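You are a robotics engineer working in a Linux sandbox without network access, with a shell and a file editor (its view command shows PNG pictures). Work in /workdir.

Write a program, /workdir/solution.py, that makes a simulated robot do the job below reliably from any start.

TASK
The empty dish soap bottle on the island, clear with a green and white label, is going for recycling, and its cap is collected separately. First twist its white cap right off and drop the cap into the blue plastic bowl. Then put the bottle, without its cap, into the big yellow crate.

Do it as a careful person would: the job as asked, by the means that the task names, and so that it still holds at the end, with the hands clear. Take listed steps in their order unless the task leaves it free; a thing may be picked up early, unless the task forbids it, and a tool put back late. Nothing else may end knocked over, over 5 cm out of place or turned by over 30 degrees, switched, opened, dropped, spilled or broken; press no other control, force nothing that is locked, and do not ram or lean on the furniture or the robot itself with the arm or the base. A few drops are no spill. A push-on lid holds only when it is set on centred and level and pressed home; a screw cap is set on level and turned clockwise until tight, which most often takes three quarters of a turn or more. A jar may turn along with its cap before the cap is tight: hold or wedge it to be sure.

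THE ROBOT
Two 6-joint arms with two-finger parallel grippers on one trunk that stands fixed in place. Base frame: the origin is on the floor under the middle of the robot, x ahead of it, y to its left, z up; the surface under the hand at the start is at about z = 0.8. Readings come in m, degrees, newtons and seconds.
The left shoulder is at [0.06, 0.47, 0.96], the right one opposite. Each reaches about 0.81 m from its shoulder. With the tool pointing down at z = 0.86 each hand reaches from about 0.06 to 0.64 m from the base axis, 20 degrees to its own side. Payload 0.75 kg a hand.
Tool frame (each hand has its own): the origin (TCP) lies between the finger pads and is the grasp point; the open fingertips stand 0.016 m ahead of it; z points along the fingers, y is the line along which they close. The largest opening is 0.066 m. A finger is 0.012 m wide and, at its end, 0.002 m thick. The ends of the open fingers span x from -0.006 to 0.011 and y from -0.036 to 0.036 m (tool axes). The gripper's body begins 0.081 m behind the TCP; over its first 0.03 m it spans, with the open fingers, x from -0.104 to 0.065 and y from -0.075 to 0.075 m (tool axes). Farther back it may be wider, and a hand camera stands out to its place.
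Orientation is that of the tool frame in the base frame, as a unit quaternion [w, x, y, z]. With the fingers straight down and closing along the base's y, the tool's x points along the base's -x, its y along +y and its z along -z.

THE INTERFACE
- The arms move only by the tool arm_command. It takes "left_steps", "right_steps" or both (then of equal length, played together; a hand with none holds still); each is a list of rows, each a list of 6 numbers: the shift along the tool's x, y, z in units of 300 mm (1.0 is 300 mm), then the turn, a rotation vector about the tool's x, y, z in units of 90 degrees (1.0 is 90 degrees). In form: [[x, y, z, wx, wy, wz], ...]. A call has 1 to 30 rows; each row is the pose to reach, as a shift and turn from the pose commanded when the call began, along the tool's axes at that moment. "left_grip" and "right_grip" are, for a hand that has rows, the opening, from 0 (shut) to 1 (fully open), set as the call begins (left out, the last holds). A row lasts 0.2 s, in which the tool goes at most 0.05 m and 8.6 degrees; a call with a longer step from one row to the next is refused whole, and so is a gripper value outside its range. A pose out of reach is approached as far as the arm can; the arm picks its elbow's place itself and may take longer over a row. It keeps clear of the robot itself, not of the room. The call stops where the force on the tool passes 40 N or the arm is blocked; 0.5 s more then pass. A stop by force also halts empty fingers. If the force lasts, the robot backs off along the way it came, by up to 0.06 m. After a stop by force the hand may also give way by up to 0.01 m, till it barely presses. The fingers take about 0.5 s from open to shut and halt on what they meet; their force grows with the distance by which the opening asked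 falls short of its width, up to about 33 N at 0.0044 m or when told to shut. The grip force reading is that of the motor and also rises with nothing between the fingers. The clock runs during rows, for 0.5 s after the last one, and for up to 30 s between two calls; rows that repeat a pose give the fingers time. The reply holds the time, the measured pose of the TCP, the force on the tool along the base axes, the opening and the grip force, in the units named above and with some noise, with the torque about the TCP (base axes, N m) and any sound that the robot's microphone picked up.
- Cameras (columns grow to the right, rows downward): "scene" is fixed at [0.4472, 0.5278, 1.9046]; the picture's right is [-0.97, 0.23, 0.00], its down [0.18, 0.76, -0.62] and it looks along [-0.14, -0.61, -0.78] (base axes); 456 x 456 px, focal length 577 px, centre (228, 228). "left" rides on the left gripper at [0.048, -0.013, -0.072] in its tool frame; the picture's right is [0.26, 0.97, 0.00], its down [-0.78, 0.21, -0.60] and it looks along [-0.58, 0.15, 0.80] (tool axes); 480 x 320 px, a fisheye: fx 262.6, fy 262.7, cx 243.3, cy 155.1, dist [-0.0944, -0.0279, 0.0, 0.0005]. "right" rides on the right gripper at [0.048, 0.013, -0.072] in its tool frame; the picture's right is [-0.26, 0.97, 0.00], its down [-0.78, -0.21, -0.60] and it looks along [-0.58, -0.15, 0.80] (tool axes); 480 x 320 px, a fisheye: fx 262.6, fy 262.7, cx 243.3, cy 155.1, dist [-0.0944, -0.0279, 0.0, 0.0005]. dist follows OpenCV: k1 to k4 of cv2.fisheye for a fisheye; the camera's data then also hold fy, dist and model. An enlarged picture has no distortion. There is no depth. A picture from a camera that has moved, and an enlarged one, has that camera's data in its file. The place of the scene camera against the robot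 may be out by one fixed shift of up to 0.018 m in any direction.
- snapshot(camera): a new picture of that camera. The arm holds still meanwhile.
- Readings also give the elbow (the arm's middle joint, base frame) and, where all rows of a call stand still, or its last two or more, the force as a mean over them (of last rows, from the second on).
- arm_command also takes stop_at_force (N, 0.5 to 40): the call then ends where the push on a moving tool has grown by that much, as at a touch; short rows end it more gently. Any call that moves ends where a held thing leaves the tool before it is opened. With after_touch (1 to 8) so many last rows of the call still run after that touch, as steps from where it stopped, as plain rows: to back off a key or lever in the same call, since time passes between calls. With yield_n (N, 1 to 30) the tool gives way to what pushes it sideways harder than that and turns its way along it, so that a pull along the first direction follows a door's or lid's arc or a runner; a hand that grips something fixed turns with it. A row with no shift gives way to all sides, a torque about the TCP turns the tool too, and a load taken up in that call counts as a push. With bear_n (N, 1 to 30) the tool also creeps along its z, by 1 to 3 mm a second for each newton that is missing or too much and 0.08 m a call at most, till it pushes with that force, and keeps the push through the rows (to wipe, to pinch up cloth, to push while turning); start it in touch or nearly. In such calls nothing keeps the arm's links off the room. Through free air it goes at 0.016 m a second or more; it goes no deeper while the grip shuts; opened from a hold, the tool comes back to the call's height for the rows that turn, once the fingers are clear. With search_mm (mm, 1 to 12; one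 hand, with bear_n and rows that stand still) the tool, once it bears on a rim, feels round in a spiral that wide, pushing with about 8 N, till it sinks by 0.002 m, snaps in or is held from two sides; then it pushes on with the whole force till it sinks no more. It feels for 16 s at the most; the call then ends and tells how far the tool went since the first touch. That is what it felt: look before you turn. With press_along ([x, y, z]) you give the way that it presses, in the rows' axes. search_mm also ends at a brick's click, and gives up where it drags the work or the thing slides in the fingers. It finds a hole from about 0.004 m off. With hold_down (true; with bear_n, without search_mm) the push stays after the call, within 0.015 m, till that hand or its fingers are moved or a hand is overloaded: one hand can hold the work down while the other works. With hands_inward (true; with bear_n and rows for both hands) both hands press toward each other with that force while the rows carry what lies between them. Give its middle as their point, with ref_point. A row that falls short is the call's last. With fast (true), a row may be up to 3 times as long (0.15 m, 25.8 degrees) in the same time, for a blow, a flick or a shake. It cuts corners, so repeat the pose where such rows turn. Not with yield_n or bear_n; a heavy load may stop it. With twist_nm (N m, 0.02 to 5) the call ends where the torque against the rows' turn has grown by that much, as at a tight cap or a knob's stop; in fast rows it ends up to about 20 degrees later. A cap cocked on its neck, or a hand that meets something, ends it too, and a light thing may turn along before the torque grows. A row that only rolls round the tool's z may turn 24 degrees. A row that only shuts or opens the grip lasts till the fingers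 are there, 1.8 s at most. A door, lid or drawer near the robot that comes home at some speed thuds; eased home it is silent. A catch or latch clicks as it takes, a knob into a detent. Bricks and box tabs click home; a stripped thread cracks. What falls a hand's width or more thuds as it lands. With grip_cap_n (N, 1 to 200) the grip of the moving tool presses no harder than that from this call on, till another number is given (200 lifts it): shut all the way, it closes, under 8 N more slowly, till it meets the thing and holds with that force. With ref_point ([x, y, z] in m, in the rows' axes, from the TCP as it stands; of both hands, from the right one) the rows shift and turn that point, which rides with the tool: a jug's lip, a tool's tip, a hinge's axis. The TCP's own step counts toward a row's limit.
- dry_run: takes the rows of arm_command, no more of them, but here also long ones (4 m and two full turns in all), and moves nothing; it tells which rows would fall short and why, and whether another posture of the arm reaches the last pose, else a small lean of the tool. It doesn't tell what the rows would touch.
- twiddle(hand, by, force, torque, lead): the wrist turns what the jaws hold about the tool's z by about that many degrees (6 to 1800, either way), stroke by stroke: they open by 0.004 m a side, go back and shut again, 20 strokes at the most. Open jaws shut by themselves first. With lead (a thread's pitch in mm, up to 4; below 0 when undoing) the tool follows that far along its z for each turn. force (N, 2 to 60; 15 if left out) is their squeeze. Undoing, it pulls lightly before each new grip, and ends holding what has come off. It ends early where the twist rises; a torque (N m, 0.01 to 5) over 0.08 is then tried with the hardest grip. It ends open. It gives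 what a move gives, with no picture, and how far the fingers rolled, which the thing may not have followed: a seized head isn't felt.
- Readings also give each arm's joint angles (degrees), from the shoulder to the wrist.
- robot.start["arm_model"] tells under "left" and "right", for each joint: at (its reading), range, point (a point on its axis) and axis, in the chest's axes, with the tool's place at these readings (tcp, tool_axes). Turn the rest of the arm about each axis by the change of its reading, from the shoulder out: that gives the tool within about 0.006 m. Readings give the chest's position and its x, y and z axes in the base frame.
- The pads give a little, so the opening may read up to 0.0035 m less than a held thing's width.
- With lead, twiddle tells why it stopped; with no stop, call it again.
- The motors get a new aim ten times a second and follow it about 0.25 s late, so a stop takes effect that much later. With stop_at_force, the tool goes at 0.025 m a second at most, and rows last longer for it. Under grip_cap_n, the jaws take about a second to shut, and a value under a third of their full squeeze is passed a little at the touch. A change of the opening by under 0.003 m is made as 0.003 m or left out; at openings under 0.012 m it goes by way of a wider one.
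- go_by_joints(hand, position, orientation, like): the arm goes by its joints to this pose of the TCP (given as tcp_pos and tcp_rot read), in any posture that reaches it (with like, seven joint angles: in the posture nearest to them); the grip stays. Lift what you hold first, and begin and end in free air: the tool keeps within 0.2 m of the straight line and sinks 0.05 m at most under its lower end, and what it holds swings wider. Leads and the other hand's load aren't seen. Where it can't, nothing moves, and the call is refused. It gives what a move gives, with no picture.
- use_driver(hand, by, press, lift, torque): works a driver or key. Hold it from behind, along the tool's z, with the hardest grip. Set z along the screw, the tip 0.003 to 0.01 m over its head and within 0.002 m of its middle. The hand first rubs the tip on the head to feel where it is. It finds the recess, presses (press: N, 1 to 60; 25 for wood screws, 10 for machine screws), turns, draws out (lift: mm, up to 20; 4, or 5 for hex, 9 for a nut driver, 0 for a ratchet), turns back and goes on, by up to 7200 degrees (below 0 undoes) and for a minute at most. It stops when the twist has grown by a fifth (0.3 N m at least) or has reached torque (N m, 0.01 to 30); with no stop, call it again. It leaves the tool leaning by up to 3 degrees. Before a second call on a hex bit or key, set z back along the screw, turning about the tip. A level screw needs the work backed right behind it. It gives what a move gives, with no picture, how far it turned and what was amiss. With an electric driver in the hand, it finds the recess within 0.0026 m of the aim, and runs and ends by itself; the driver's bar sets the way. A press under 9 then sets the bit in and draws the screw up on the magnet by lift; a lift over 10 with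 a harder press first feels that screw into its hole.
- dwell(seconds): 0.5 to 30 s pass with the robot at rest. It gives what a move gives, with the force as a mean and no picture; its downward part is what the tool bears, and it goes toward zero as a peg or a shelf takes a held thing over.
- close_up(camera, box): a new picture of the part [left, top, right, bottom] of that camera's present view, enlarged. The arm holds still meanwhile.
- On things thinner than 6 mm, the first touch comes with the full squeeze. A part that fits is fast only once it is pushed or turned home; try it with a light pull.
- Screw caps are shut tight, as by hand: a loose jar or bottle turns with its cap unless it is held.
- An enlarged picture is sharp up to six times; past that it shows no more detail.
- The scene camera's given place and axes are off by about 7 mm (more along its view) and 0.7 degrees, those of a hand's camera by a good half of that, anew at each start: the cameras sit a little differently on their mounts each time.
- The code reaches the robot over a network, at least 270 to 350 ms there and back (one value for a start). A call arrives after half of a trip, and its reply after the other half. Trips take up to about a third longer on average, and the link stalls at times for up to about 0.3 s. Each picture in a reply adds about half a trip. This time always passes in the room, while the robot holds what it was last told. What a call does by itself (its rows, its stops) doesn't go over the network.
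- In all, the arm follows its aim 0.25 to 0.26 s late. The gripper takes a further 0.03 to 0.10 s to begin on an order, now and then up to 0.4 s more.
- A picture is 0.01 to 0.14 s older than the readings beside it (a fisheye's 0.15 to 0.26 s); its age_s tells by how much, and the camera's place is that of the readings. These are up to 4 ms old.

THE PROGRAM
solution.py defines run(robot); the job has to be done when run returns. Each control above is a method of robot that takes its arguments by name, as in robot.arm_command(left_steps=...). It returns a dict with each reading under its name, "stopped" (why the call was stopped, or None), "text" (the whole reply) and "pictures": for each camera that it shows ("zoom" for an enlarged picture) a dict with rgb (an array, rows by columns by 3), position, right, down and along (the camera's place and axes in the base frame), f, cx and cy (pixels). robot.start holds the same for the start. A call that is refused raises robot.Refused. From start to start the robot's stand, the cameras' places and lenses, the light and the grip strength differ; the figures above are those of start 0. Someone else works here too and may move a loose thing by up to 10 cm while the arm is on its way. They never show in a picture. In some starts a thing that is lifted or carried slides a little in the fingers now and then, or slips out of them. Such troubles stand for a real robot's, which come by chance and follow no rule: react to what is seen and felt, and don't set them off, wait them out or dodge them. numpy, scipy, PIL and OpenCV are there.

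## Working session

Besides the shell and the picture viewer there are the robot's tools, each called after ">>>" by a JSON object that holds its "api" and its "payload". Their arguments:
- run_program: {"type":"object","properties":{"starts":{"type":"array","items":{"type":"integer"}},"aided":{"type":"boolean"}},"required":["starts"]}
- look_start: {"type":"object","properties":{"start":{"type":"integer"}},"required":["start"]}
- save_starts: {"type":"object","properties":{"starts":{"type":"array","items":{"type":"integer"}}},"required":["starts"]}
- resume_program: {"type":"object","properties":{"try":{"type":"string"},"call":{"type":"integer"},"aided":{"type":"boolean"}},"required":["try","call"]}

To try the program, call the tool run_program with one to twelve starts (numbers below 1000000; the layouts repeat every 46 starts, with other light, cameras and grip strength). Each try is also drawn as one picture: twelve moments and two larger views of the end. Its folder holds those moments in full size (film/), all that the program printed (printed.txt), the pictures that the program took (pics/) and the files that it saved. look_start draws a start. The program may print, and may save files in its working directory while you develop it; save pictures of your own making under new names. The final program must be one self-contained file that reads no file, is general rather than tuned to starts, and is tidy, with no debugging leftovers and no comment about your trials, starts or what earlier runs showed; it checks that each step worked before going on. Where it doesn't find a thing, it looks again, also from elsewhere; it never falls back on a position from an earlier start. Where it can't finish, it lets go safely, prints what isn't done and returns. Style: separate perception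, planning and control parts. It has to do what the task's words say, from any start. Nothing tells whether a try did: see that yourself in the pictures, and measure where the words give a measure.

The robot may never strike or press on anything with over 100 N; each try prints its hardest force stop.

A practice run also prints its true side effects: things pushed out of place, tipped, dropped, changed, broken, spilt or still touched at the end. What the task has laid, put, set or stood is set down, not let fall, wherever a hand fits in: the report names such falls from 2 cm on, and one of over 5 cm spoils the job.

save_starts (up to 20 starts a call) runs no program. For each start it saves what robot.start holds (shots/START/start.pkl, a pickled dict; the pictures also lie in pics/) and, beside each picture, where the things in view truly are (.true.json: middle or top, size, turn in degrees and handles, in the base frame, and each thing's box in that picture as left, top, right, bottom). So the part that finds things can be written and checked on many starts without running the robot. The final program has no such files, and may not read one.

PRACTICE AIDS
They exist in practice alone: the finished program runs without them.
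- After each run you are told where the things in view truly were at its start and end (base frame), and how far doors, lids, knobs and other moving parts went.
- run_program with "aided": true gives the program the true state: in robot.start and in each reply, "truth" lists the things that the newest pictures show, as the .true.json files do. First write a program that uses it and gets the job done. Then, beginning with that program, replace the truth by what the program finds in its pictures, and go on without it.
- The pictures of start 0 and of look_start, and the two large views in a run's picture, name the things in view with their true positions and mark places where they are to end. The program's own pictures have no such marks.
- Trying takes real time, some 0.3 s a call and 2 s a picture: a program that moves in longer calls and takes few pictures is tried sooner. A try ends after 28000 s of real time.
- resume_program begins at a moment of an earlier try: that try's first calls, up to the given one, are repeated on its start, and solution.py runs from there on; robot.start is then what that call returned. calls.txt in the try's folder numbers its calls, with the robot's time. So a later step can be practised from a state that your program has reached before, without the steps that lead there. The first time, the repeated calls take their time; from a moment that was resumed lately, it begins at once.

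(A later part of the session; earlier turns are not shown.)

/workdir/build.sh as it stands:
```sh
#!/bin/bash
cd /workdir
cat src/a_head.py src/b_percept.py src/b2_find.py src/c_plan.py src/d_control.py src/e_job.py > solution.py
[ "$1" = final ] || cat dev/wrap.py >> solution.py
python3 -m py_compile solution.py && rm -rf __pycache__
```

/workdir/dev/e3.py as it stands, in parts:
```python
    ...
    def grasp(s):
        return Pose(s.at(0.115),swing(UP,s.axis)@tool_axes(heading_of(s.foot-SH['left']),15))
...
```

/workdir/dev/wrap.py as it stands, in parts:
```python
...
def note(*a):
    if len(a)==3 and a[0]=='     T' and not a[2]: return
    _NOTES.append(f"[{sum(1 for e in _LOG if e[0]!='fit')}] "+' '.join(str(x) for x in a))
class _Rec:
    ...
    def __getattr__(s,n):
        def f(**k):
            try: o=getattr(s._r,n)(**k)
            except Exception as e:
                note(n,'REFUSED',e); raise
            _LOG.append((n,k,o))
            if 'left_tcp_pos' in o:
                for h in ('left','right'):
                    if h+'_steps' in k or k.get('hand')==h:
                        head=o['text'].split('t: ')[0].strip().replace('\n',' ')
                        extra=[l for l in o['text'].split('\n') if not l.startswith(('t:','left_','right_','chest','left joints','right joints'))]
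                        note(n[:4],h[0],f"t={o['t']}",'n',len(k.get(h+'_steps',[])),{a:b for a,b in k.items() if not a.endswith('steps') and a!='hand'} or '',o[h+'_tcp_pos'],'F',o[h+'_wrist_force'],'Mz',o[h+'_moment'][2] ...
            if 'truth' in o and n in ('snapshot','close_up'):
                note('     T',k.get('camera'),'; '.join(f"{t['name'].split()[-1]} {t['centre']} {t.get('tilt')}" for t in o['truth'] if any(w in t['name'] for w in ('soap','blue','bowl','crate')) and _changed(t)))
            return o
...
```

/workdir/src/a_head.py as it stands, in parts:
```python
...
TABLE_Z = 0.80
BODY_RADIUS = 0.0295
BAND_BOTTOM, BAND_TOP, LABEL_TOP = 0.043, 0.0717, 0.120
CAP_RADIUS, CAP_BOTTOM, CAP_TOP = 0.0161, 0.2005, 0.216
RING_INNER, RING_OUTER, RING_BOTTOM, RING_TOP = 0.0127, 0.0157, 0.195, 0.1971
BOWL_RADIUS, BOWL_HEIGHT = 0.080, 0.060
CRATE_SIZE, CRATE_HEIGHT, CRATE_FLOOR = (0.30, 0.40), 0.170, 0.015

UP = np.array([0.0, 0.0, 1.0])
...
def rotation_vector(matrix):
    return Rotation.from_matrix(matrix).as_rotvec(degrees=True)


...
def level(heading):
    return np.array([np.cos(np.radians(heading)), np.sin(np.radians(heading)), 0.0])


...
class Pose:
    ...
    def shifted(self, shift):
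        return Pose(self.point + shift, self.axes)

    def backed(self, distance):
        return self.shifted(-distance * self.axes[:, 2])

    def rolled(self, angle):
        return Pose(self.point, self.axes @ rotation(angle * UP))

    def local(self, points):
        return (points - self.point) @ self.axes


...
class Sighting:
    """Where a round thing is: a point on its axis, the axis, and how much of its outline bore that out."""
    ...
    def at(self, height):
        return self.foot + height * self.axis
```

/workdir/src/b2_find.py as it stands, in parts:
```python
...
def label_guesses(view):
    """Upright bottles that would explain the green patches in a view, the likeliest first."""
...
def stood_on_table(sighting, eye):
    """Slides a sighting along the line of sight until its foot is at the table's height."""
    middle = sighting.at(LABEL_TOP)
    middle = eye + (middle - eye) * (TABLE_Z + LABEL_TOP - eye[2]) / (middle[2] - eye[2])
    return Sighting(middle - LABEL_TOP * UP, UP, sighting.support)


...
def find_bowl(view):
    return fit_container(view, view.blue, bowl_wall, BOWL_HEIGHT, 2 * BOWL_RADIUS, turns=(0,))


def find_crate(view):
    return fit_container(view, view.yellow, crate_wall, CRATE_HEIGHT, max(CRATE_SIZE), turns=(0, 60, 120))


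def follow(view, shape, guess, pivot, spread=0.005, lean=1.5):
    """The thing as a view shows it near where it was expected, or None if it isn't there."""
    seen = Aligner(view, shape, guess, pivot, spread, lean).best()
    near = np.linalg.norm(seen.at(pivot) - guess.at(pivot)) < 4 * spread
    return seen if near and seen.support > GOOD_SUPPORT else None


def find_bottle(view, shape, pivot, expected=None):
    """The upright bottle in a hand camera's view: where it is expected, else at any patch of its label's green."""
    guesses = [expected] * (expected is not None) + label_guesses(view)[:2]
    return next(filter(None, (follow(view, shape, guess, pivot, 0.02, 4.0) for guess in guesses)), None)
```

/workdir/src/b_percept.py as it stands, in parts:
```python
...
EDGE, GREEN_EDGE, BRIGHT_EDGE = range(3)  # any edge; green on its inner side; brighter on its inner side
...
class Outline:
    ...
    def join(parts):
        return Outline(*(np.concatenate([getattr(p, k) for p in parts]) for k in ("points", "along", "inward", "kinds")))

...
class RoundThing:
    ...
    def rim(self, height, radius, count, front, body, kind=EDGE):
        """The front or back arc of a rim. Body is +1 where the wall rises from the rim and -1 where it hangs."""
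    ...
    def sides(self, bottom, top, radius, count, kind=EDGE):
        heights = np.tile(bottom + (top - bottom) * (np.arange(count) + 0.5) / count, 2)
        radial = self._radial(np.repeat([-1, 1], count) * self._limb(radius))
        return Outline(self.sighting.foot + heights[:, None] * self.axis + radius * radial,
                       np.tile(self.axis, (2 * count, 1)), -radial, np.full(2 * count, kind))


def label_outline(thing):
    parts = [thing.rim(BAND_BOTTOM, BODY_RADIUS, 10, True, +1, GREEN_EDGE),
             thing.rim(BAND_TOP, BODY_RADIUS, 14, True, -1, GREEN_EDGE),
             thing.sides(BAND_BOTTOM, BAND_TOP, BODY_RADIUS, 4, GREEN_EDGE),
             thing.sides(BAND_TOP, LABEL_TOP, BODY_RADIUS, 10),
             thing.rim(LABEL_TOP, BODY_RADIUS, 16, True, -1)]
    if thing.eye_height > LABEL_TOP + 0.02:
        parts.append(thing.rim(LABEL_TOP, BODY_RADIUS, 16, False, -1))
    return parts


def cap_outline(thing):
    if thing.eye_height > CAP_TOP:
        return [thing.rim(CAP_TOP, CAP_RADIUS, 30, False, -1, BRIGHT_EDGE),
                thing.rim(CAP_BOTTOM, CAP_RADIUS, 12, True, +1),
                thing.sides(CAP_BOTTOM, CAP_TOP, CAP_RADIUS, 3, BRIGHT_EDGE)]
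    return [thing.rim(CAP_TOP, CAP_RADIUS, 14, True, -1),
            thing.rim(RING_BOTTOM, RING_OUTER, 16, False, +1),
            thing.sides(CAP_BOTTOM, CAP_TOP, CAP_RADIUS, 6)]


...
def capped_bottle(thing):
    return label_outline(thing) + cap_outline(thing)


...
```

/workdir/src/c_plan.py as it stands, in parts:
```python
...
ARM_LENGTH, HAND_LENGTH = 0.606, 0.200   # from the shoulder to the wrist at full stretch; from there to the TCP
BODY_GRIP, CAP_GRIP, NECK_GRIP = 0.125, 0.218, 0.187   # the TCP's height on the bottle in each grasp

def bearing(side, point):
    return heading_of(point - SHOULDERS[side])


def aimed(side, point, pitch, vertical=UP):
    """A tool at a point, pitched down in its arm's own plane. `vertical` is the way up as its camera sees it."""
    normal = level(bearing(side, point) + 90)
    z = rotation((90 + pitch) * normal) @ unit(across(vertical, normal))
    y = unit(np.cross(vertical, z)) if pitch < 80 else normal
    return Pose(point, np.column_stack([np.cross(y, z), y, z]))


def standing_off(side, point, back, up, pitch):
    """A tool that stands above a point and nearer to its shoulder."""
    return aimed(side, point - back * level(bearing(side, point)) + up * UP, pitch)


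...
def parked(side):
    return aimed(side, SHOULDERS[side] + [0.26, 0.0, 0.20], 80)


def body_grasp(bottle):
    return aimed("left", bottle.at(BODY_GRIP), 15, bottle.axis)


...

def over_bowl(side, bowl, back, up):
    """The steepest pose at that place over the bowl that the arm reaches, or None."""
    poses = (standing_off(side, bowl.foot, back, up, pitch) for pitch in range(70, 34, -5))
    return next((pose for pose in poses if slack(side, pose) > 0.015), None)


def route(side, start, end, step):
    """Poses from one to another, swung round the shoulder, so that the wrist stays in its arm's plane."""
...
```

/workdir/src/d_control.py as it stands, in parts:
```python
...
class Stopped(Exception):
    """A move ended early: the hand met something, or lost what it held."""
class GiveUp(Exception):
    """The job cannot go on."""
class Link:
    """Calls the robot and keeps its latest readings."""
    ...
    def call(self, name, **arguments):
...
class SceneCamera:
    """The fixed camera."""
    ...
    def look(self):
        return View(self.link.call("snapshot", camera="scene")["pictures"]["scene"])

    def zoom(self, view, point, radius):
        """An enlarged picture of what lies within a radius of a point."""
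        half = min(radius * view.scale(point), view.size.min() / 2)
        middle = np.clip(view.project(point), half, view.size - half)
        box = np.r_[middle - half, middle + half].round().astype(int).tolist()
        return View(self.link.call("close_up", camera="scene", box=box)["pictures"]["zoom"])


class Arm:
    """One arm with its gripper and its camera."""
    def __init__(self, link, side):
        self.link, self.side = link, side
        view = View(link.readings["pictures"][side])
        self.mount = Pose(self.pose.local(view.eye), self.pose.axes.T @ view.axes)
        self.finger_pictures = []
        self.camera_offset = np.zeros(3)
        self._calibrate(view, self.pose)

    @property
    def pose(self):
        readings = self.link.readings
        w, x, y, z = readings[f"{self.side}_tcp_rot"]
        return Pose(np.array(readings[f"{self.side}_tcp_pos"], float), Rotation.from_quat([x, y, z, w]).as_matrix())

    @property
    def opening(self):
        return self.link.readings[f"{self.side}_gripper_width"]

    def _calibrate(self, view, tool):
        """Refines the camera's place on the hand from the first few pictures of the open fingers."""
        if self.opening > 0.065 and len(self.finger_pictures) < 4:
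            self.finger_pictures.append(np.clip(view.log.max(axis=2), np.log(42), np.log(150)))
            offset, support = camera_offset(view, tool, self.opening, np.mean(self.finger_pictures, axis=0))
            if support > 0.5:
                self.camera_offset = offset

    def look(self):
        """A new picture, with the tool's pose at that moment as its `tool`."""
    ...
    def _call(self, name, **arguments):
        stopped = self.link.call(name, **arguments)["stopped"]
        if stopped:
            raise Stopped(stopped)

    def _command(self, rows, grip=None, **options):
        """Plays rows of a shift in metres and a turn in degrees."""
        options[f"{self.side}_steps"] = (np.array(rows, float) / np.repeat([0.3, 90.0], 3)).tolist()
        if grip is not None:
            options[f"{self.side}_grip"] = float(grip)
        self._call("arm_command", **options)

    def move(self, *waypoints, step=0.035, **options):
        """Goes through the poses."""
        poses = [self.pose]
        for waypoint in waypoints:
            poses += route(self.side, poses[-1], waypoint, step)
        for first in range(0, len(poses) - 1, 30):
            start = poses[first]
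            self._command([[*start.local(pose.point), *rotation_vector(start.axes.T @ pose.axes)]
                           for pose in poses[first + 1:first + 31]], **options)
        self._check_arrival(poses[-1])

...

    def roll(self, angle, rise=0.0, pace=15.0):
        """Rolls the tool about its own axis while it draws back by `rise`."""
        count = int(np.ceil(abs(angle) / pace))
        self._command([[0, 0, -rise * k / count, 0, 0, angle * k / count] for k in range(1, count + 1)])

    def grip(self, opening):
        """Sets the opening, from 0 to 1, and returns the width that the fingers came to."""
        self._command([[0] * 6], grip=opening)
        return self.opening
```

View /workdir/pics/a.png

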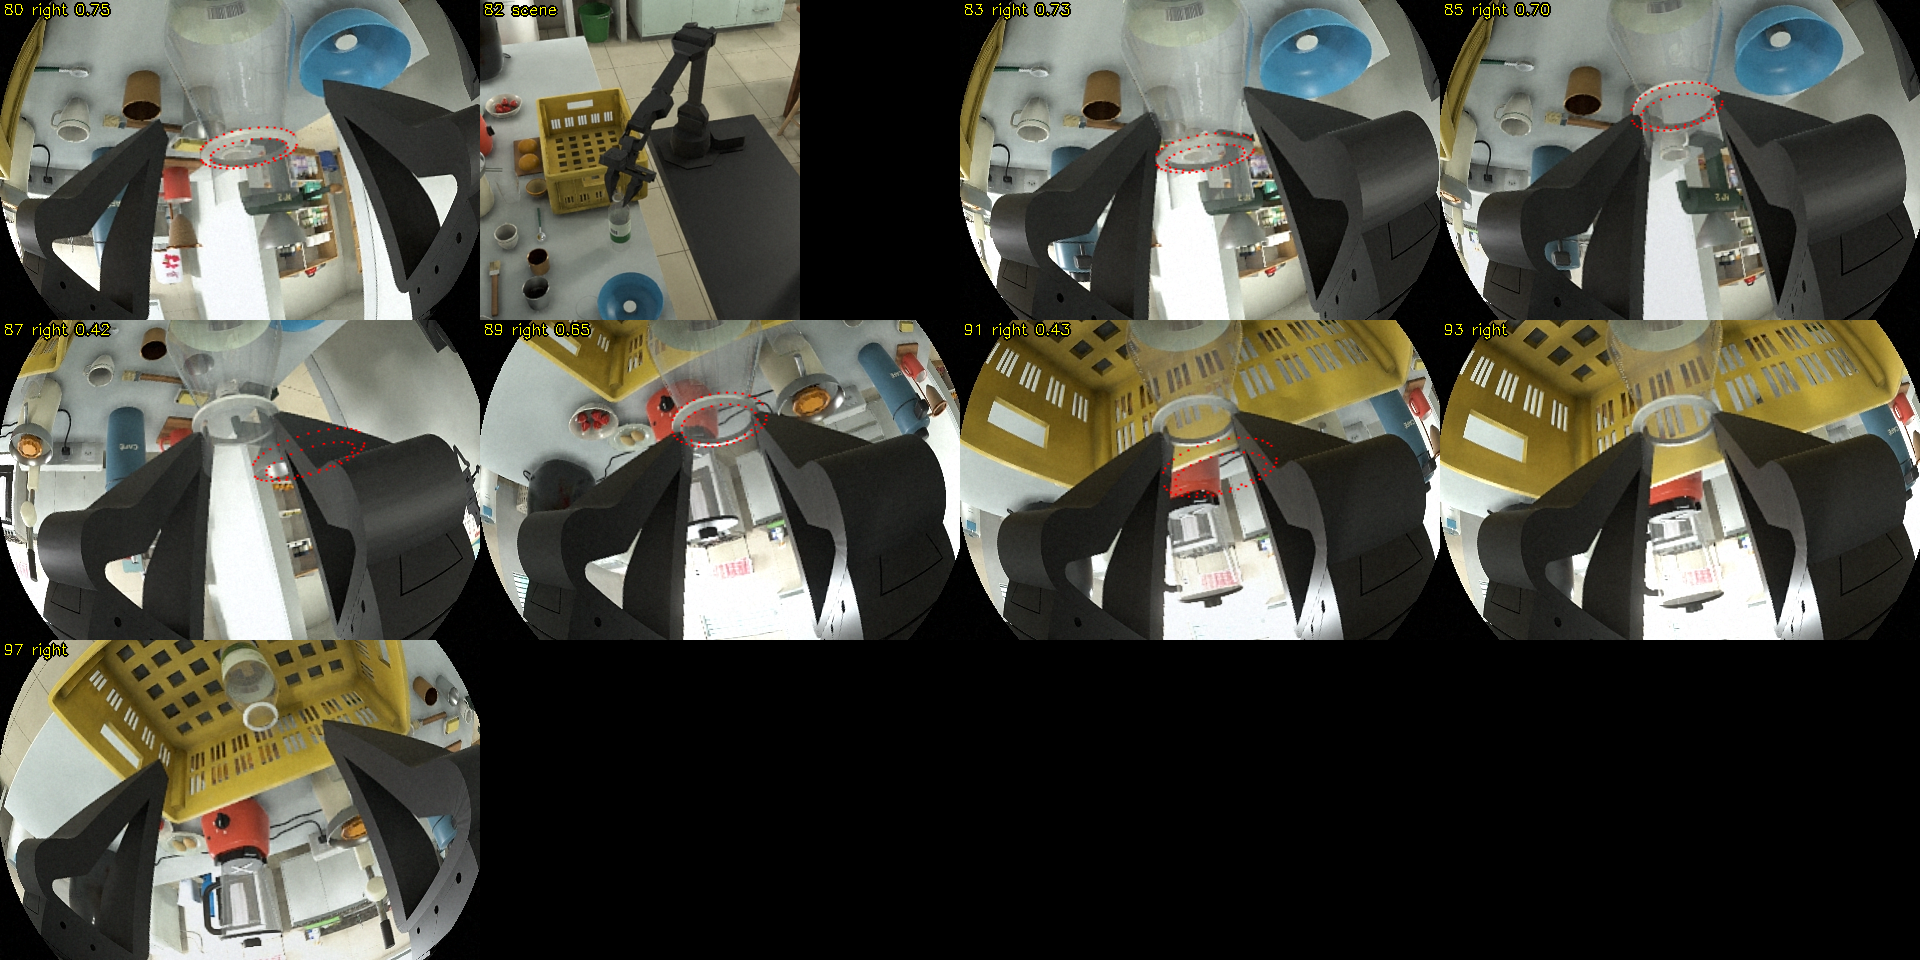

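```bash
cd /workdir && python3 - <<'E'
p='src/a_head.py'; s=open(p).read()
s=s.replace("0.170, 0.015","0.170, 0.012")
open(p,'w').write(s)

p='src/b_percept.py'; s=open(p).read()
a=s.index('def label_outline'); b=s.index('def cap_outline')
s=s[:a]+'''def band_outline(thing):
    """The label's green lower part."""
    return [thing.rim(BAND_BOTTOM, BODY_RADIUS, 10, True, +1, GREEN_EDGE),
            thing.rim(BAND_TOP, BODY_RADIUS, 14, True, -1, GREEN_EDGE),
            thing.sides(BAND_BOTTOM, BAND_TOP, BODY_RADIUS, 4, GREEN_EDGE)]


def label_outline(thing):
    """The label's white upper part."""
    parts = [thing.sides(BAND_TOP, LABEL_TOP, BODY_RADIUS, 10), thing.rim(LABEL_TOP, BODY_RADIUS, 16, True, -1)]
    if thing.eye_height > LABEL_TOP + 0.02:
        parts.append(thing.rim(LABEL_TOP, BODY_RADIUS, 16, False, -1))
    return parts


'''+s[b:]
s=s.replace("return label_outline(thing) + ","return band_outline(thing) + label_outline(thing) + ")
open(p,'w').write(s)

p='src/c_plan.py'; s=open(p).read()
s=s.replace("0.125, 0.218, 0.187","0.125, 0.218, 0.183")
s=s.replace('''def over_bowl(''','''def hang(opening):
    """The least and the most that the bottle's foot can be below the TCP, by the width of its cone in the fingers."""
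    height = np.interp(opening, (0.025, 0.050), (0.203, 0.168))
    return height - 0.008, height + (0.022 if opening < 0.027 else 0.006)


def over_bowl(''')
open(p,'w').write(s)

p='src/d_control.py'; s=open(p).read()
a=s.index('    def move('); b=s.index('    def roll')
s=s[:a]+'''    def _follow(self, waypoints, step):
        poses = [self.pose]
        for waypoint in waypoints:
            poses += route(self.side, poses[-1], waypoint, step)
        for first in range(0, len(poses) - 1, 30):
            start = poses[first]
            self._command([[*start.local(pose.point), *rotation_vector(start.axes.T @ pose.axes)]
                           for pose in poses[first + 1:first + 31]])

    def _arrive(self, target, step):
        """Makes up for a large lag of the soft joints, and stops the job's step if the hand still falls short."""
        if np.linalg.norm(self.pose.point - target.point) > 0.022:
            self._follow([target], step)
        if np.linalg.norm(self.pose.point - target.point) > 0.03:
            raise Stopped(f"the {self.side} hand fell short of its aim")

    def move(self, *waypoints, step=0.035):
        """Goes through the poses, by at most `step` a row."""
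        self._follow(waypoints, step)
        self._arrive(waypoints[-1], step)

    def ease_to(self, target):
        """Comes to a pose in two stages; the second takes up what the joints' friction left of the first."""
        poses = route(self.side, self.pose, target, np.linalg.norm(target.point - self.pose.point) / 4.9 + 1e-4)
        self._follow([poses[len(poses) // 2]], 0.02)
        self.move(target, step=0.02)

    def swing_to(self, target):
        """Goes to a pose joint by joint, which takes the wrist through its stretched-out posture."""
        x, y, z, w = Rotation.from_matrix(target.axes).as_quat().tolist()
        posture = [*self.link.readings[f"{self.side}_joint angles"][:4], 0.0, 0.0, 0.0]
        self._call("go_by_joints", hand=self.side, position=target.point.tolist(), orientation=[w, x, y, z], like=posture)
        self._arrive(target, 0.02)

    def lower_to(self, highest, lowest):
        """Lowers the hand in short steps between two heights, until what it holds stands on something."""
        start = self.pose
        self.ease_to(start.shifted((highest - start.point[2]) * UP))
        for _ in range(12):
            height, push = self.pose.point[2], self.upward_push
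            if height < lowest:
                return
            self._follow([self.pose.shifted(-0.006 * UP)], 0.003)
            if height - self.pose.point[2] < 0.003 and self.upward_push > max(min(push, 9.0), 6.0) + 5.0:
                return

'''+s[b:]
s=s.replace('''    def _command(self, rows, grip=None, **options):
        """Plays rows of a shift in metres and a turn in degrees."""
        options[f"{self.side}_steps"] = (np.array(rows, float) / np.repeat([0.3, 90.0], 3)).tolist()
        if grip is not None:
            options[f"{self.side}_grip"] = float(grip)
        self._call("arm_command", **options)
''','''    def _command(self, rows, grip=None):
        """Plays rows of a shift in metres and a turn in degrees."""
        arguments = {f"{self.side}_steps": (np.array(rows, float) / np.repeat([0.3, 90.0], 3)).tolist()}
        if grip is not None:
            arguments[f"{self.side}_grip"] = float(grip)
        self._call("arm_command", **arguments)
''')
s=s.replace('''    def _calibrate(self''','''    @property
    def upward_push(self):
        return self.link.readings[f"{self.side}_wrist_force"][2]

    def _calibrate(self''')
open(p,'w').write(s)

p='dev/wrap.py'; s=open(p).read()
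s=s.replace("if not a.endswith('steps') and a!='hand'}","if not a.endswith('steps') and a not in ('hand','position','orientation','like')}")
open(p,'w').write(s)
E
cat > src/e_job.py <<'E'
# ------------------------------------------------------------------------------------------------- the job

BODY_WIDTHS, CAP_WIDTHS, NECK_WIDTHS = (0.045, 0.062), (0.026, 0.036), (0.020, 0.052)
STROKE, THREAD_LEAD = 160.0, 0.004


def within(value, limits):
    return limits[0] < value < limits[1]


class Job:
    def __init__(self, robot):
        self.link = Link(robot)
        self.scene = SceneCamera(self.link)
        self.left, self.right = Arm(self.link, "left"), Arm(self.link, "right")

    def locate_bottle(self, shape):
        view = self.scene.look()
        for guess in label_guesses(view)[:3]:
            seen = follow(self.scene.zoom(view, guess.at(0.11), 0.14), shape, guess, 0.11, 0.012, 1.5)
            if seen:
                return stood_on_table(seen, view.eye)
        raise GiveUp("the bottle isn't found")

    def home_in(self, arm, shape, pivot, grasp, bottle, standoffs, tolerance):
        for standoff in (*standoffs, 0.0):
            arm.ease_to(grasp(bottle).backed(standoff))
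            bottle = follow(arm.look(), shape, bottle, pivot)
            if bottle is None:
                return None
        for allowance in (1.0, 1.0, 1.5, 2.0):
            if np.all(np.abs(arm.pose.local(grasp(bottle).point)) < allowance * np.array(tolerance)):
                return bottle
            arm.move(grasp(bottle).backed(0.02), grasp(bottle), step=0.012)
            bottle = follow(arm.look(), shape, bottle, pivot)
            if bottle is None:
                return None
        return None

    def hold_bottle(self):
        left = self.left
        for _ in range(4):
            bottle = self.locate_bottle(capped_bottle)
            left.move(standing_off("left", bottle.foot, 0.22, 0.33, 65), standing_off("left", bottle.foot, 0.18, 0.23, 48))
            bottle = find_bottle(left.look(), capped_bottle, BODY_GRIP, bottle)
            if bottle is None:
                continue
            left.swing_to(body_grasp(bottle).backed(0.12))
            bottle = follow(left.look(), capped_bottle, bottle, BODY_GRIP, 0.008, 2.5)
            bottle = bottle and self.home_in(left, capped_bottle, BODY_GRIP, body_grasp, bottle, (0.075, 0.04), (0.008, 0.003, 0.005))
            if bottle and within(left.grip(0), BODY_WIDTHS):
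                return bottle
            self.release_bottle()
        raise GiveUp("no hold of the bottle")

    def grasp_cap(self, bottle):
        right = self.right
        guess = Sighting(bottle.at(BODY_GRIP) * [1, 1, 0] + TABLE_Z * UP, UP)
        right.move(standing_off("right", guess.at(CAP_GRIP), 0.04, 0.08, 90))
        seen = find_bottle(right.look(), capped_bottle, CAP_TOP, guess)
        seen = seen and self.home_in(right, capped_bottle, CAP_TOP, cap_grasp, seen, (0.04,), (0.003, 0.004, 0.0035))
        if not (seen and within(right.grip(0), CAP_WIDTHS)):
            raise GiveUp("no hold of the cap")

    def bottle_height(self, bottle):
        view = self.left.look()
        seen = follow(view, label_outline, bottle, LABEL_TOP)
        return seen and seen.at(LABEL_TOP)[2]

    def unscrew(self, bottle):
        right, left = self.right, self.left
        right.roll(-STROKE, THREAD_LEAD * STROKE / 360)
        for _ in range(4):
            right.grip(0.66)
            right.roll(2 * STROKE, pace=23)
            right.grip(0)
            right.roll(-2 * STROKE, THREAD_LEAD * 2 * STROKE / 360)
            before, start, holder = self.bottle_height(bottle), right.pose, left.pose
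            right.move(start.backed(0.012), step=0.004)
            after = self.bottle_height(bottle)
            carried = after - before if before and after else left.pose.point[2] - holder.point[2]
            note('rise', right.pose.point[2] - start.point[2], carried)
            if right.pose.point[2] - start.point[2] - carried > 0.005:
                right.move(right.pose.backed(0.02), step=0.007)
                right.move(standing_off("right", right.pose.point, 0.04, 0.025, 90).rolled(-STROKE), step=0.02)
                right.roll(STROKE, pace=20)
                return
            right.move(start, step=0.004)
        raise GiveUp("the cap doesn't come off")

    def release_bottle(self):
        left = self.left
        left.grip(1)
        left.move(left.pose.backed(0.08), step=0.015)
        left.swing_to(standing_off("left", left.pose.point, 0.10, 0.11, 55))
        left.move(parked("left"))

    def drop_cap(self):
        right = self.right
        bowl = find_bowl(self.scene.look())
        high = aimed("right", right.pose.point * [1, 1, 0] + 1.10 * UP, 55)
        right.move(high, over_bowl("right", bowl, 0.08, 0.27), over_bowl("right", bowl, 0.04, 0.17))
        bowl = find_bowl(right.look())
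        note('bowl', bowl)
        right.ease_to(over_bowl("right", bowl, 0.015, 0.085))
        note('bowl', find_bowl(right.look()))
        right.grip(1)
        right.move(over_bowl("right", bowl, 0.04, 0.17))
        note('bowl', find_bowl(right.look()))
        right.move(over_bowl("right", bowl, 0.08, 0.28))

    def crate_bottle(self):
        right = self.right
        bottle = self.locate_bottle(open_bottle)
        right.move(standing_off("right", bottle.at(NECK_GRIP), 0.07, 0.11, 75))
        bottle = find_bottle(right.look(), open_bottle, RING_TOP, bottle)
        bottle = bottle and self.home_in(right, ring_outline, RING_TOP, neck_grasp, bottle, (0.08, 0.04), (0.005, 0.004, 0.005))
        if not (bottle and within(right.grip(0), NECK_WIDTHS)):
            raise GiveUp("no hold of the neck")
        crate = find_crate(self.scene.look())
        start = right.pose
        carried = TABLE_Z + CRATE_HEIGHT + 0.25
        right.move(start.shifted(0.04 * UP), step=0.01)
        here = aimed("right", start.point * [1, 1, 0] + carried * UP - 0.02 * level(bearing("right", start.point)), 55)
        there = aimed("right", crate.foot * [1, 1, 0] + carried * UP, 55)
        right.move(here)
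        right.move(there)
        note('crate', crate, find_crate(right.look()))
        least, most = hang(right.opening)
        right.lower_to(TABLE_Z + CRATE_FLOOR + most + 0.004, TABLE_Z + CRATE_FLOOR + least + 0.004)
        right.look()
        right.grip(1)
        right.move(right.pose.backed(0.05), step=0.015)
        right.move(standing_off("right", right.pose.point, 0.03, 0.08, 75))
        right.look()


def run(robot):
    job = Job(robot)
    try:
        bottle = job.hold_bottle()
        job.grasp_cap(bottle)
        job.unscrew(bottle)
        job.release_bottle()
        job.drop_cap()
        job.crate_bottle()
    except (GiveUp, Stopped) as trouble:
        print("Not done:", trouble)
        job.link.call("dwell", seconds=2)
        job.scene.look()
        job.right.look()
E
./build.sh
cat > dev/sum.py <<'E'
# sum.py PREFIX : one line per run with the things worth a look
import sys,glob,pickle,re,numpy as np
for d in sorted(glob.glob(f'/workdir/runs/{sys.argv[1]}*'),key=lambda d:(d.split('_')[0],int(d.split('start')[1]))):
    try: s,L=pickle.load(open(d+'/log.pkl','rb'))
    except Exception as e: print(d,'no log'); continue
    C=[e for e in L if e[0]!='fit']; F=[e for e in L if e[0]=='fit']
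    out=[d.split('/')[-1],f'{len(C)}c']
    out.append('minsup '+','.join(f"{k['shape'][:4]}{o['support']:.2f}" for _,k,o in sorted(F,key=lambda e:e[2]['support'])[:3]))
    stops=[(i+1,o['stopped'][:70]) for i,(n,k,o) in enumerate(C) if o.get('stopped')]
    oor=[i+1 for i,(n,k,o) in enumerate(C) if 'out of reach' in o['text']]
    heard=[(i+1,l[:30]) for i,(n,k,o) in enumerate(C) for l in o['text'].split('\n') if l.startswith('heard')]
    w=[]
    for n,k,o in C:
        if 'right_gripper_width' in o and o['right_grip_force']>15:
            x=round(o['right_gripper_width']*1000)
            if not w or abs(w[-1]-x)>1: w.append(x)
    out.append(f'w{w}')
    F=max(np.linalg.norm(o[h+'_wrist_force']) for n,k,o in C if 'left_tcp_pos' in o for h in ('left','right'))
    out.append(f'F{F:.0f}')
    if stops: out.append(f'STOP{stops}')
    if oor: out.append(f'OOR{oor}')
    if heard: out.append(str([h[0] for h in heard]))
    first={}
    for i,(n,k,o) in enumerate([(0,0,s)]+C):
        for t in o.get('truth',[]):
            p=np.array(t['centre']); f=first.setdefault(t['name'],[p,False])
            if 'soap' not in t['name'] and 'half' not in t['name'] and np.linalg.norm(p-f[0])>0.004 and not f[1]:
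                f[1]=True; out.append(f"MOVED {t['name']}@{i} {np.round(p-f[0],3)}")
    print(' '.join(out))
E
```

```text
(no output)
```

>>> {"api": "run_program", "payload": {"starts": [5,7,8,9,10,11,12,13,14,15,16,17], "aided": true}}

```text
start 5: the program crashed; ended at 11 s after 6 calls; force stops 0; side effects: none; picture: runs/014_start5/film.png
truly, at the start (base frame, m): dish soap bottle middle [0.37, -0.1, 0.906], turned -90.0 degrees; recycling crate middle [0.4, -0.45, 0.885], turned -90.0 degrees; dish soap bottle cap middle [0.37, -0.1, 1.008], turned -90.0 degrees; coffee mill crank middle [0.642, 0.327, 0.95], turned to 0.0 degrees (shut 0.0, open 360.0); squeezed orange peel middle [0.585, -0.365, 0.816], turned -90.0 degrees
truly, at the end (base frame, m): dish soap bottle middle [0.37, -0.1, 0.906], turned -90.0 degrees; recycling crate middle [0.4, -0.45, 0.885], turned -90.0 degrees; dish soap bottle cap middle [0.37, -0.1, 1.008], turned -90.0 degrees; plastic bowl middle [0.39, 0.11, 0.83], turned -90.0 degrees; coffee bean cup middle [0.61, 0.02, 0.83], turned -90.0 degrees; ground coffee tin middle [0.6, -0.08, 0.825], turned -90.0 degrees; teaspoon middle [0.59, -0.231, 0.802], turned 0.0 degrees; coffee cup middle [0.68, -0.189, 0.828], turned -90.0 degrees; pastry brush middle [0.72, -0.042, 0.806], turned -90.0 degrees; grounds cup middle [0.701, 0.148, 0.828], turned 180.0 degrees; squeezed orange peel middle [0.585, -0.365, 0.816], turned -90.0 degrees
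truly, parts that move: coffee mill crank turns from 0 (shut) to 360 (open) degrees: 0 at the start, 0 to 0 on the way, 0 at the end
[(self.pixels(y) - goal).ravel() / 4, y], x, max_nfev=8).x
            ~~~~~~~~~~~~~^^^^^^^^^^^^^^^^^^^^^^^^^^^^^^^^^^^^^^^^^^^^^^^^^^^^^^^^^^^^^^^^^^^^^^^^
    return func(*args, **kwargs)
    result = trf(vector_fun.fun, vector_fun.jac, x0, f0, J0, lb, ub, ftol, xtol,
                 gtol, max_nfev, x_scale, loss_function, tr_solver,
                 tr_options.copy(), verbose, callback=callback_wrapped)
    return trf_no_bounds(
        fun, jac, x0, f0, J0, ftol, xtol, gtol, max_nfev, x_scale,
        loss_function, tr_solver, tr_options, verbose, callback=callback)
    f_new = fun(x_new)
    self._update_fun()
    ~~~~~~~~~~~~~~~~^^
    self.f = self.fun_wrapped(xp_copy(self.x))
             ~~~~~~~~~~~~~~~~^^^^^^^^^^^^^^^^^
    return np.atleast_1d(self.fun(x))
                         ~~~~~~~~^^^
    return self.f(x, *self.args, **self.kwargs)
           ~~~~~~^^^^^^^^^^^^^^^^^^^^^^^^^^^^^^
  File "solution.py", line 360, in <lambda>
    return [least_squares(lambda y: np.r_[(self.pixels(y) - goal).ravel() / 4, y], x, max_nfev=8).x
                                           ~~~~~~~~~~~~~~~^~~~~~
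ValueError: operands could not be broadcast together with shapes (110,2) (126,2)

start 7: the program ran to its end; ended at 87 s after 57 calls; force stops 0; side effects: none; picture: runs/014_start7/film.png
truly, at the start (base frame, m): dish soap bottle middle [0.37, -0.15, 0.906], turned -90.0 degrees; recycling crate middle [0.4, -0.5, 0.885], turned -90.0 degrees; dish soap bottle cap middle [0.37, -0.15, 1.008], turned -90.0 degrees; squeezed orange peel middle [0.585, -0.415, 0.816], turned -90.0 degrees; coffee mill crank middle [0.642, 0.277, 0.95], turned to 0.0 degrees (shut 0.0, open 360.0)
truly, at the end (base frame, m): dish soap bottle middle [0.374, -0.152, 0.907], turned -90.0 degrees; recycling crate middle [0.4, -0.5, 0.885], turned -90.0 degrees; plastic bowl middle [0.39, 0.06, 0.83], turned -90.0 degrees; dish soap bottle cap middle [0.391, 0.062, 0.815], turned -117.0 degrees; coffee bean cup middle [0.61, -0.03, 0.83], turned -90.0 degrees; ground coffee tin middle [0.6, -0.13, 0.825], turned -90.0 degrees; coffee mill crank middle [0.642, 0.277, 0.95], turned to 0.0 degrees (shut 0.0, open 360.0)
truly, parts that move: coffee mill crank turns from 0 (shut) to 360 (open) degrees: 0 at the start, 0 to 0 on the way, 0 at the end
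Not done: the bottle isn't found

start 8: the program ran to its end; ended at 128 s after 83 calls; force stops 0; side effects: none; picture: runs/014_start8/film.png
truly, at the start (base frame, m): dish soap bottle middle [0.37, -0.1, 0.906], turned -90.0 degrees; recycling crate middle [0.4, -0.45, 0.885], turned -90.0 degrees; dish soap bottle cap middle [0.37, -0.1, 1.008], turned -90.0 degrees; coffee mill crank middle [0.642, 0.327, 0.95], turned to 0.0 degrees (shut 0.0, open 360.0)
truly, at the end (base frame, m): dish soap bottle middle [0.417, -0.443, 0.918], turned -142.0 degrees; recycling crate middle [0.4, -0.45, 0.885], turned -90.0 degrees; squeezed orange peel middle [0.585, -0.365, 0.816], turned -90.0 degrees; orange half middle [0.605, -0.505, 0.824], turned -90.0 degrees; small wooden board middle [0.605, -0.55, 0.804], turned -90.0 degrees; orange half middle [0.605, -0.59, 0.824], turned -90.0 degrees; coffee mill crank middle [0.642, 0.327, 0.95], turned to 0.0 degrees (shut 0.0, open 360.0); juice glass middle [0.668, -0.36, 0.848], turned -90.0 degrees; teaspoon middle [0.59, -0.231, 0.802], turned 0.0 degrees
truly, parts that move: coffee mill crank turns from 0 (shut) to 360 (open) degrees: 0 at the start, 0 to 0 on the way, 0 at the end; juicer arm turns from -70 (shut) to 0 (open) degrees: -70 at the start, -70 to -70 on the way, -70 at the end; juicer reamer turns from 0 (shut) to 360 (open) degrees: -0 at the start, -0 to -0 on the way, -0 at the end; blender speed dial turns from 0 (shut) to 100 (open) degrees: 0 at the start, 0 to 0 on the way, 0 at the end; blender rotor turns from 0 (shut) to 360 (open) degrees: 0 at the start, 0 to 0 on the way, 0 at the end

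start 9: the program ran to its end; ended at 122 s after 81 calls; force stops 0; side effects: none; picture: runs/014_start9/film.png
truly, at the start (base frame, m): dish soap bottle middle [0.37, -0.05, 0.906], turned -90.0 degrees; recycling crate middle [0.4, -0.4, 0.885], turned -90.0 degrees; dish soap bottle cap middle [0.37, -0.05, 1.008], turned -90.0 degrees; coffee mill crank middle [0.642, 0.378, 0.95], turned to 0.0 degrees (shut 0.0, open 360.0)
truly, at the end (base frame, m): dish soap bottle middle [0.394, -0.366, 0.918], turned -147.0 degrees; recycling crate middle [0.4, -0.4, 0.885], turned -90.0 degrees; squeezed orange peel middle [0.585, -0.315, 0.816], turned -90.0 degrees; orange half middle [0.605, -0.455, 0.824], turned -90.0 degrees; small wooden board middle [0.605, -0.5, 0.804], turned -90.0 degrees; orange half middle [0.605, -0.54, 0.824], turned -90.0 degrees; juice glass middle [0.668, -0.31, 0.848], turned -90.0 degrees; teaspoon middle [0.59, -0.181, 0.802], turned 0.0 degrees
truly, parts that move: coffee mill crank turns from 0 (shut) to 360 (open) degrees: 0 at the start, 0 to 0 on the way, 0 at the end; juicer arm turns from -70 (shut) to 0 (open) degrees: -70 at the start, -70 to -70 on the way, -70 at the end; juicer reamer turns from 0 (shut) to 360 (open) degrees: -0 at the start, -0 to -0 on the way, -0 at the end; blender speed dial turns from 0 (shut) to 100 (open) degrees: 0 at the start, 0 to 0 on the way, 0 at the end

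start 10: the program ran to its end; ended at 124 s after 81 calls; force stops 0; side effects: none; picture: runs/014_start10/film.png
truly, at the start (base frame, m): dish soap bottle middle [0.37, -0.15, 0.906], turned -90.0 degrees; recycling crate middle [0.4, -0.5, 0.885], turned -90.0 degrees; dish soap bottle cap middle [0.37, -0.15, 1.008], turned -90.0 degrees; coffee mill crank middle [0.642, 0.278, 0.95], turned to 0.0 degrees (shut 0.0, open 360.0)
truly, at the end (base frame, m): dish soap bottle middle [0.414, -0.494, 0.919], turned -143.0 degrees; recycling crate middle [0.4, -0.5, 0.885], turned -90.0 degrees; squeezed orange peel middle [0.585, -0.415, 0.816], turned -90.0 degrees; orange half middle [0.605, -0.555, 0.824], turned -90.0 degrees; small wooden board middle [0.605, -0.6, 0.804], turned -90.0 degrees; orange half middle [0.605, -0.64, 0.824], turned -90.0 degrees; coffee mill crank middle [0.642, 0.278, 0.95], turned to 0.0 degrees (shut 0.0, open 360.0); juice glass middle [0.668, -0.41, 0.848], turned -90.0 degrees; teaspoon middle [0.59, -0.281, 0.802], turned 0.0 degrees
truly, parts that move: coffee mill crank turns from 0 (shut) to 360 (open) degrees: 0 at the start, 0 to 0 on the way, 0 at the end; juicer arm turns from -70 (shut) to 0 (open) degrees: -70 at the start, -70 to -70 on the way, -70 at the end; juicer reamer turns from 0 (shut) to 360 (open) degrees: -0 at the start, -0 to -0 on the way, -0 at the end; blender speed dial turns from 0 (shut) to 100 (open) degrees: 0 at the start, 0 to 0 on the way, 0 at the end; blender rotor turns from 0 (shut) to 360 (open) degrees: 0 at the start, 0 to 0 on the way, 0 at the end

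start 11: the program ran to its end; ended at 122 s after 82 calls; force stops 0; side effects: none; picture: runs/014_start11/film.png
truly, at the start (base frame, m): dish soap bottle middle [0.37, -0.1, 0.906], turned -90.0 degrees; recycling crate middle [0.4, -0.45, 0.885], turned -90.0 degrees; dish soap bottle cap middle [0.37, -0.1, 1.008], turned -90.0 degrees; coffee mill crank middle [0.642, 0.327, 0.95], turned to 0.0 degrees (shut 0.0, open 360.0)
truly, at the end (base frame, m): dish soap bottle middle [0.418, -0.446, 0.918], turned -142.0 degrees; recycling crate middle [0.4, -0.45, 0.885], turned -90.0 degrees; squeezed orange peel middle [0.585, -0.365, 0.816], turned -90.0 degrees; orange half middle [0.605, -0.505, 0.824], turned -90.0 degrees; orange half middle [0.605, -0.59, 0.824], turned -90.0 degrees; small wooden board middle [0.605, -0.55, 0.804], turned -90.0 degrees; coffee mill crank middle [0.642, 0.327, 0.95], turned to 0.0 degrees (shut 0.0, open 360.0); juice glass middle [0.668, -0.36, 0.848], turned -90.0 degrees; teaspoon middle [0.59, -0.231, 0.802], turned 0.0 degrees
truly, parts that move: coffee mill crank turns from 0 (shut) to 360 (open) degrees: 0 at the start, 0 to 0 on the way, 0 at the end; juicer arm turns from -70 (shut) to 0 (open) degrees: -70 at the start, -70 to -70 on the way, -70 at the end; juicer reamer turns from 0 (shut) to 360 (open) degrees: -0 at the start, -0 to -0 on the way, -0 at the end; blender speed dial turns from 0 (shut) to 100 (open) degrees: 0 at the start, 0 to 0 on the way, 0 at the end; blender rotor turns from 0 (shut) to 360 (open) degrees: 0 at the start, 0 to 0 on the way, 0 at the end

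start 12: the program ran to its end; ended at 127 s after 83 calls; force stops 0; side effects: none; picture: runs/014_start12/film.png
truly, at the start (base frame, m): dish soap bottle middle [0.37, -0.05, 0.906], turned -90.0 degrees; recycling crate middle [0.4, -0.4, 0.885], turned -90.0 degrees; dish soap bottle cap middle [0.37, -0.05, 1.008], turned -90.0 degrees; coffee mill crank middle [0.642, 0.378, 0.95], turned to 0.0 degrees (shut 0.0, open 360.0)
truly, at the end (base frame, m): dish soap bottle middle [0.436, -0.394, 0.919], turned -125.0 degrees; recycling crate middle [0.4, -0.4, 0.885], turned -90.0 degrees; squeezed orange peel middle [0.585, -0.315, 0.816], turned -90.0 degrees; orange half middle [0.605, -0.455, 0.824], turned -90.0 degrees; orange half middle [0.605, -0.54, 0.824], turned -90.0 degrees; small wooden board middle [0.605, -0.5, 0.804], turned -90.0 degrees; juice glass middle [0.668, -0.31, 0.848], turned -90.0 degrees; teaspoon middle [0.59, -0.181, 0.802], turned 0.0 degrees
truly, parts that move: coffee mill crank turns from 0 (shut) to 360 (open) degrees: 0 at the start, 0 to 0 on the way, 0 at the end; juicer arm turns from -70 (shut) to 0 (open) degrees: -70 at the start, -70 to -70 on the way, -70 at the end; juicer reamer turns from 0 (shut) to 360 (open) degrees: -0 at the start, -0 to -0 on the way, -0 at the end; blender speed dial turns from 0 (shut) to 100 (open) degrees: 0 at the start, 0 to 0 on the way, 0 at the end; blender rotor turns from 0 (shut) to 360 (open) degrees: 0 at the start, 0 to 0 on the way, 0 at the end

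start 13: the program ran to its end; ended at 131 s after 87 calls; force stops 0; side effects: none; picture: runs/014_start13/film.png
truly, at the start (base frame, m): dish soap bottle middle [0.37, -0.15, 0.906], turned -90.0 degrees; recycling crate middle [0.4, -0.5, 0.885], turned -90.0 degrees; dish soap bottle cap middle [0.37, -0.15, 1.008], turned -90.0 degrees; coffee mill crank middle [0.642, 0.277, 0.95], turned to 0.0 degrees (shut 0.0, open 360.0)
truly, at the end (base frame, m): dish soap bottle middle [0.417, -0.51, 0.918], turned -137.0 degrees; recycling crate middle [0.4, -0.5, 0.885], turned -90.0 degrees; squeezed orange peel middle [0.585, -0.415, 0.816], turned -90.0 degrees; orange half middle [0.605, -0.555, 0.824], turned -90.0 degrees; small wooden board middle [0.605, -0.6, 0.804], turned -90.0 degrees; orange half middle [0.605, -0.64, 0.824], turned -90.0 degrees; juice glass middle [0.668, -0.41, 0.848], turned -90.0 degrees; teaspoon middle [0.59, -0.281, 0.802], turned 0.0 degrees; coffee mill crank middle [0.642, 0.277, 0.95], turned to 0.0 degrees (shut 0.0, open 360.0)
truly, parts that move: coffee mill crank turns from 0 (shut) to 360 (open) degrees: 0 at the start, 0 to 0 on the way, 0 at the end; juicer arm turns from -70 (shut) to 0 (open) degrees: -70 at the start, -70 to -70 on the way, -70 at the end; juicer reamer turns from 0 (shut) to 360 (open) degrees: -0 at the start, -0 to -0 on the way, -0 at the end; blender speed dial turns from 0 (shut) to 100 (open) degrees: 0 at the start, 0 to 0 on the way, 0 at the end; blender rotor turns from 0 (shut) to 360 (open) degrees: 0 at the start, 0 to 0 on the way, 0 at the end

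start 14: the program ran to its end; ended at 122 s after 82 calls; force stops 0; side effects: none; picture: runs/014_start14/film.png
truly, at the start (base frame, m): dish soap bottle middle [0.37, -0.1, 0.906], turned -90.0 degrees; recycling crate middle [0.4, -0.45, 0.885], turned -90.0 degrees; dish soap bottle cap middle [0.37, -0.1, 1.008], turned -90.0 degrees; coffee mill crank middle [0.642, 0.328, 0.95], turned to 0.0 degrees (shut 0.0, open 360.0); squeezed orange peel middle [0.585, -0.365, 0.816], turned -90.0 degrees
truly, at the end (base frame, m): dish soap bottle middle [0.386, -0.498, 0.919], turned -154.0 degrees; recycling crate middle [0.4, -0.45, 0.885], turned -90.0 degrees; orange half middle [0.605, -0.505, 0.824], turned -90.0 degrees; coffee mill crank middle [0.642, 0.328, 0.95], turned to 0.0 degrees (shut 0.0, open 360.0); orange half middle [0.605, -0.59, 0.824], turned -90.0 degrees; squeezed orange peel middle [0.585, -0.365, 0.816], turned -90.0 degrees; small wooden board middle [0.605, -0.55, 0.804], turned -90.0 degrees
truly, parts that move: coffee mill crank turns from 0 (shut) to 360 (open) degrees: 0 at the start, 0 to 0 on the way, 0 at the end; blender speed dial turns from 0 (shut) to 100 (open) degrees: 0 at the start, 0 to 0 on the way, 0 at the end; juicer reamer turns from 0 (shut) to 360 (open) degrees: -0 at the start, -0 to -0 on the way, -0 at the end

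start 15: the program ran to its end; ended at 123 s after 85 calls; force stops 0; side effects: none; picture: runs/014_start15/film.png
truly, at the start (base frame, m): dish soap bottle middle [0.37, -0.05, 0.906], turned -90.0 degrees; recycling crate middle [0.4, -0.4, 0.885], turned -90.0 degrees; dish soap bottle cap middle [0.37, -0.05, 1.008], turned -90.0 degrees; coffee mill crank middle [0.642, 0.378, 0.95], turned to 0.0 degrees (shut 0.0, open 360.0)
truly, at the end (base frame, m): dish soap bottle middle [0.409, -0.41, 0.919], turned -126.0 degrees; recycling crate middle [0.4, -0.4, 0.885], turned -90.0 degrees; coffee mill crank middle [0.642, 0.378, 0.95], turned to 0.0 degrees (shut 0.0, open 360.0); orange half middle [0.605, -0.455, 0.824], turned -90.0 degrees; squeezed orange peel middle [0.585, -0.315, 0.816], turned -90.0 degrees; orange half middle [0.605, -0.54, 0.824], turned -90.0 degrees; small wooden board middle [0.605, -0.5, 0.804], turned -90.0 degrees; juice glass middle [0.668, -0.31, 0.848], turned -90.0 degrees
truly, parts that move: coffee mill crank turns from 0 (shut) to 360 (open) degrees: 0 at the start, 0 to 0 on the way, 0 at the end; juicer reamer turns from 0 (shut) to 360 (open) degrees: -0 at the start, -0 to -0 on the way, -0 at the end; blender speed dial turns from 0 (shut) to 100 (open) degrees: 0 at the start, 0 to 0 on the way, 0 at the end

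start 16: the program ran to its end; ended at 127 s after 81 calls; force stops 0; side effects: none; picture: runs/014_start16/film.png
truly, at the start (base frame, m): dish soap bottle middle [0.37, -0.15, 0.906], turned -90.0 degrees; recycling crate middle [0.4, -0.5, 0.885], turned -90.0 degrees; dish soap bottle cap middle [0.37, -0.15, 1.008], turned -90.0 degrees
truly, at the end (base frame, m): dish soap bottle middle [0.378, -0.501, 0.919], turned -151.0 degrees; recycling crate middle [0.4, -0.5, 0.885], turned -90.0 degrees; squeezed orange peel middle [0.585, -0.415, 0.816], turned -90.0 degrees; orange half middle [0.605, -0.555, 0.824], turned -90.0 degrees; orange half middle [0.605, -0.64, 0.824], turned -90.0 degrees; small wooden board middle [0.605, -0.6, 0.804], turned -90.0 degrees
truly, parts that move: coffee mill crank turns from 0 (shut) to 360 (open) degrees: 0 at the start, 0 to 0 on the way, 0 at the end; juicer reamer turns from 0 (shut) to 360 (open) degrees: -0 at the start, -0 to -0 on the way, -0 at the end; blender speed dial turns from 0 (shut) to 100 (open) degrees: 0 at the start, 0 to 0 on the way, 0 at the end

start 17: the program ran to its end; ended at 125 s after 83 calls; force stops 0; side effects: none; picture: runs/014_start17/film.png
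truly, at the start (base frame, m): dish soap bottle middle [0.37, -0.1, 0.906], turned -90.0 degrees; recycling crate middle [0.4, -0.45, 0.885], turned -90.0 degrees; dish soap bottle cap middle [0.37, -0.1, 1.008], turned -90.0 degrees; coffee mill crank middle [0.642, 0.328, 0.95], turned to 0.0 degrees (shut 0.0, open 360.0)
truly, at the end (base frame, m): dish soap bottle middle [0.408, -0.429, 0.919], turned -131.0 degrees; recycling crate middle [0.4, -0.45, 0.885], turned -90.0 degrees; squeezed orange peel middle [0.585, -0.365, 0.816], turned -90.0 degrees; orange half middle [0.605, -0.505, 0.824], turned -90.0 degrees; coffee mill crank middle [0.642, 0.328, 0.95], turned to 0.0 degrees (shut 0.0, open 360.0); small wooden board middle [0.605, -0.55, 0.804], turned -90.0 degrees; orange half middle [0.605, -0.59, 0.824], turned -90.0 degrees; juice glass middle [0.668, -0.36, 0.848], turned -90.0 degrees; teaspoon middle [0.59, -0.231, 0.802], turned 0.0 degrees
truly, parts that move: coffee mill crank turns from 0 (shut) to 360 (open) degrees: 0 at the start, 0 to 0 on the way, 0 at the end; juicer arm turns from -70 (shut) to 0 (open) degrees: -70 at the start, -70 to -70 on the way, -70 at the end; juicer reamer turns from 0 (shut) to 360 (open) degrees: -0 at the start, -0 to -0 on the way, -0 at the end; blender speed dial turns from 0 (shut) to 100 (open) degrees: 0 at the start, 0 to 0 on the way, 0 at the end
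```

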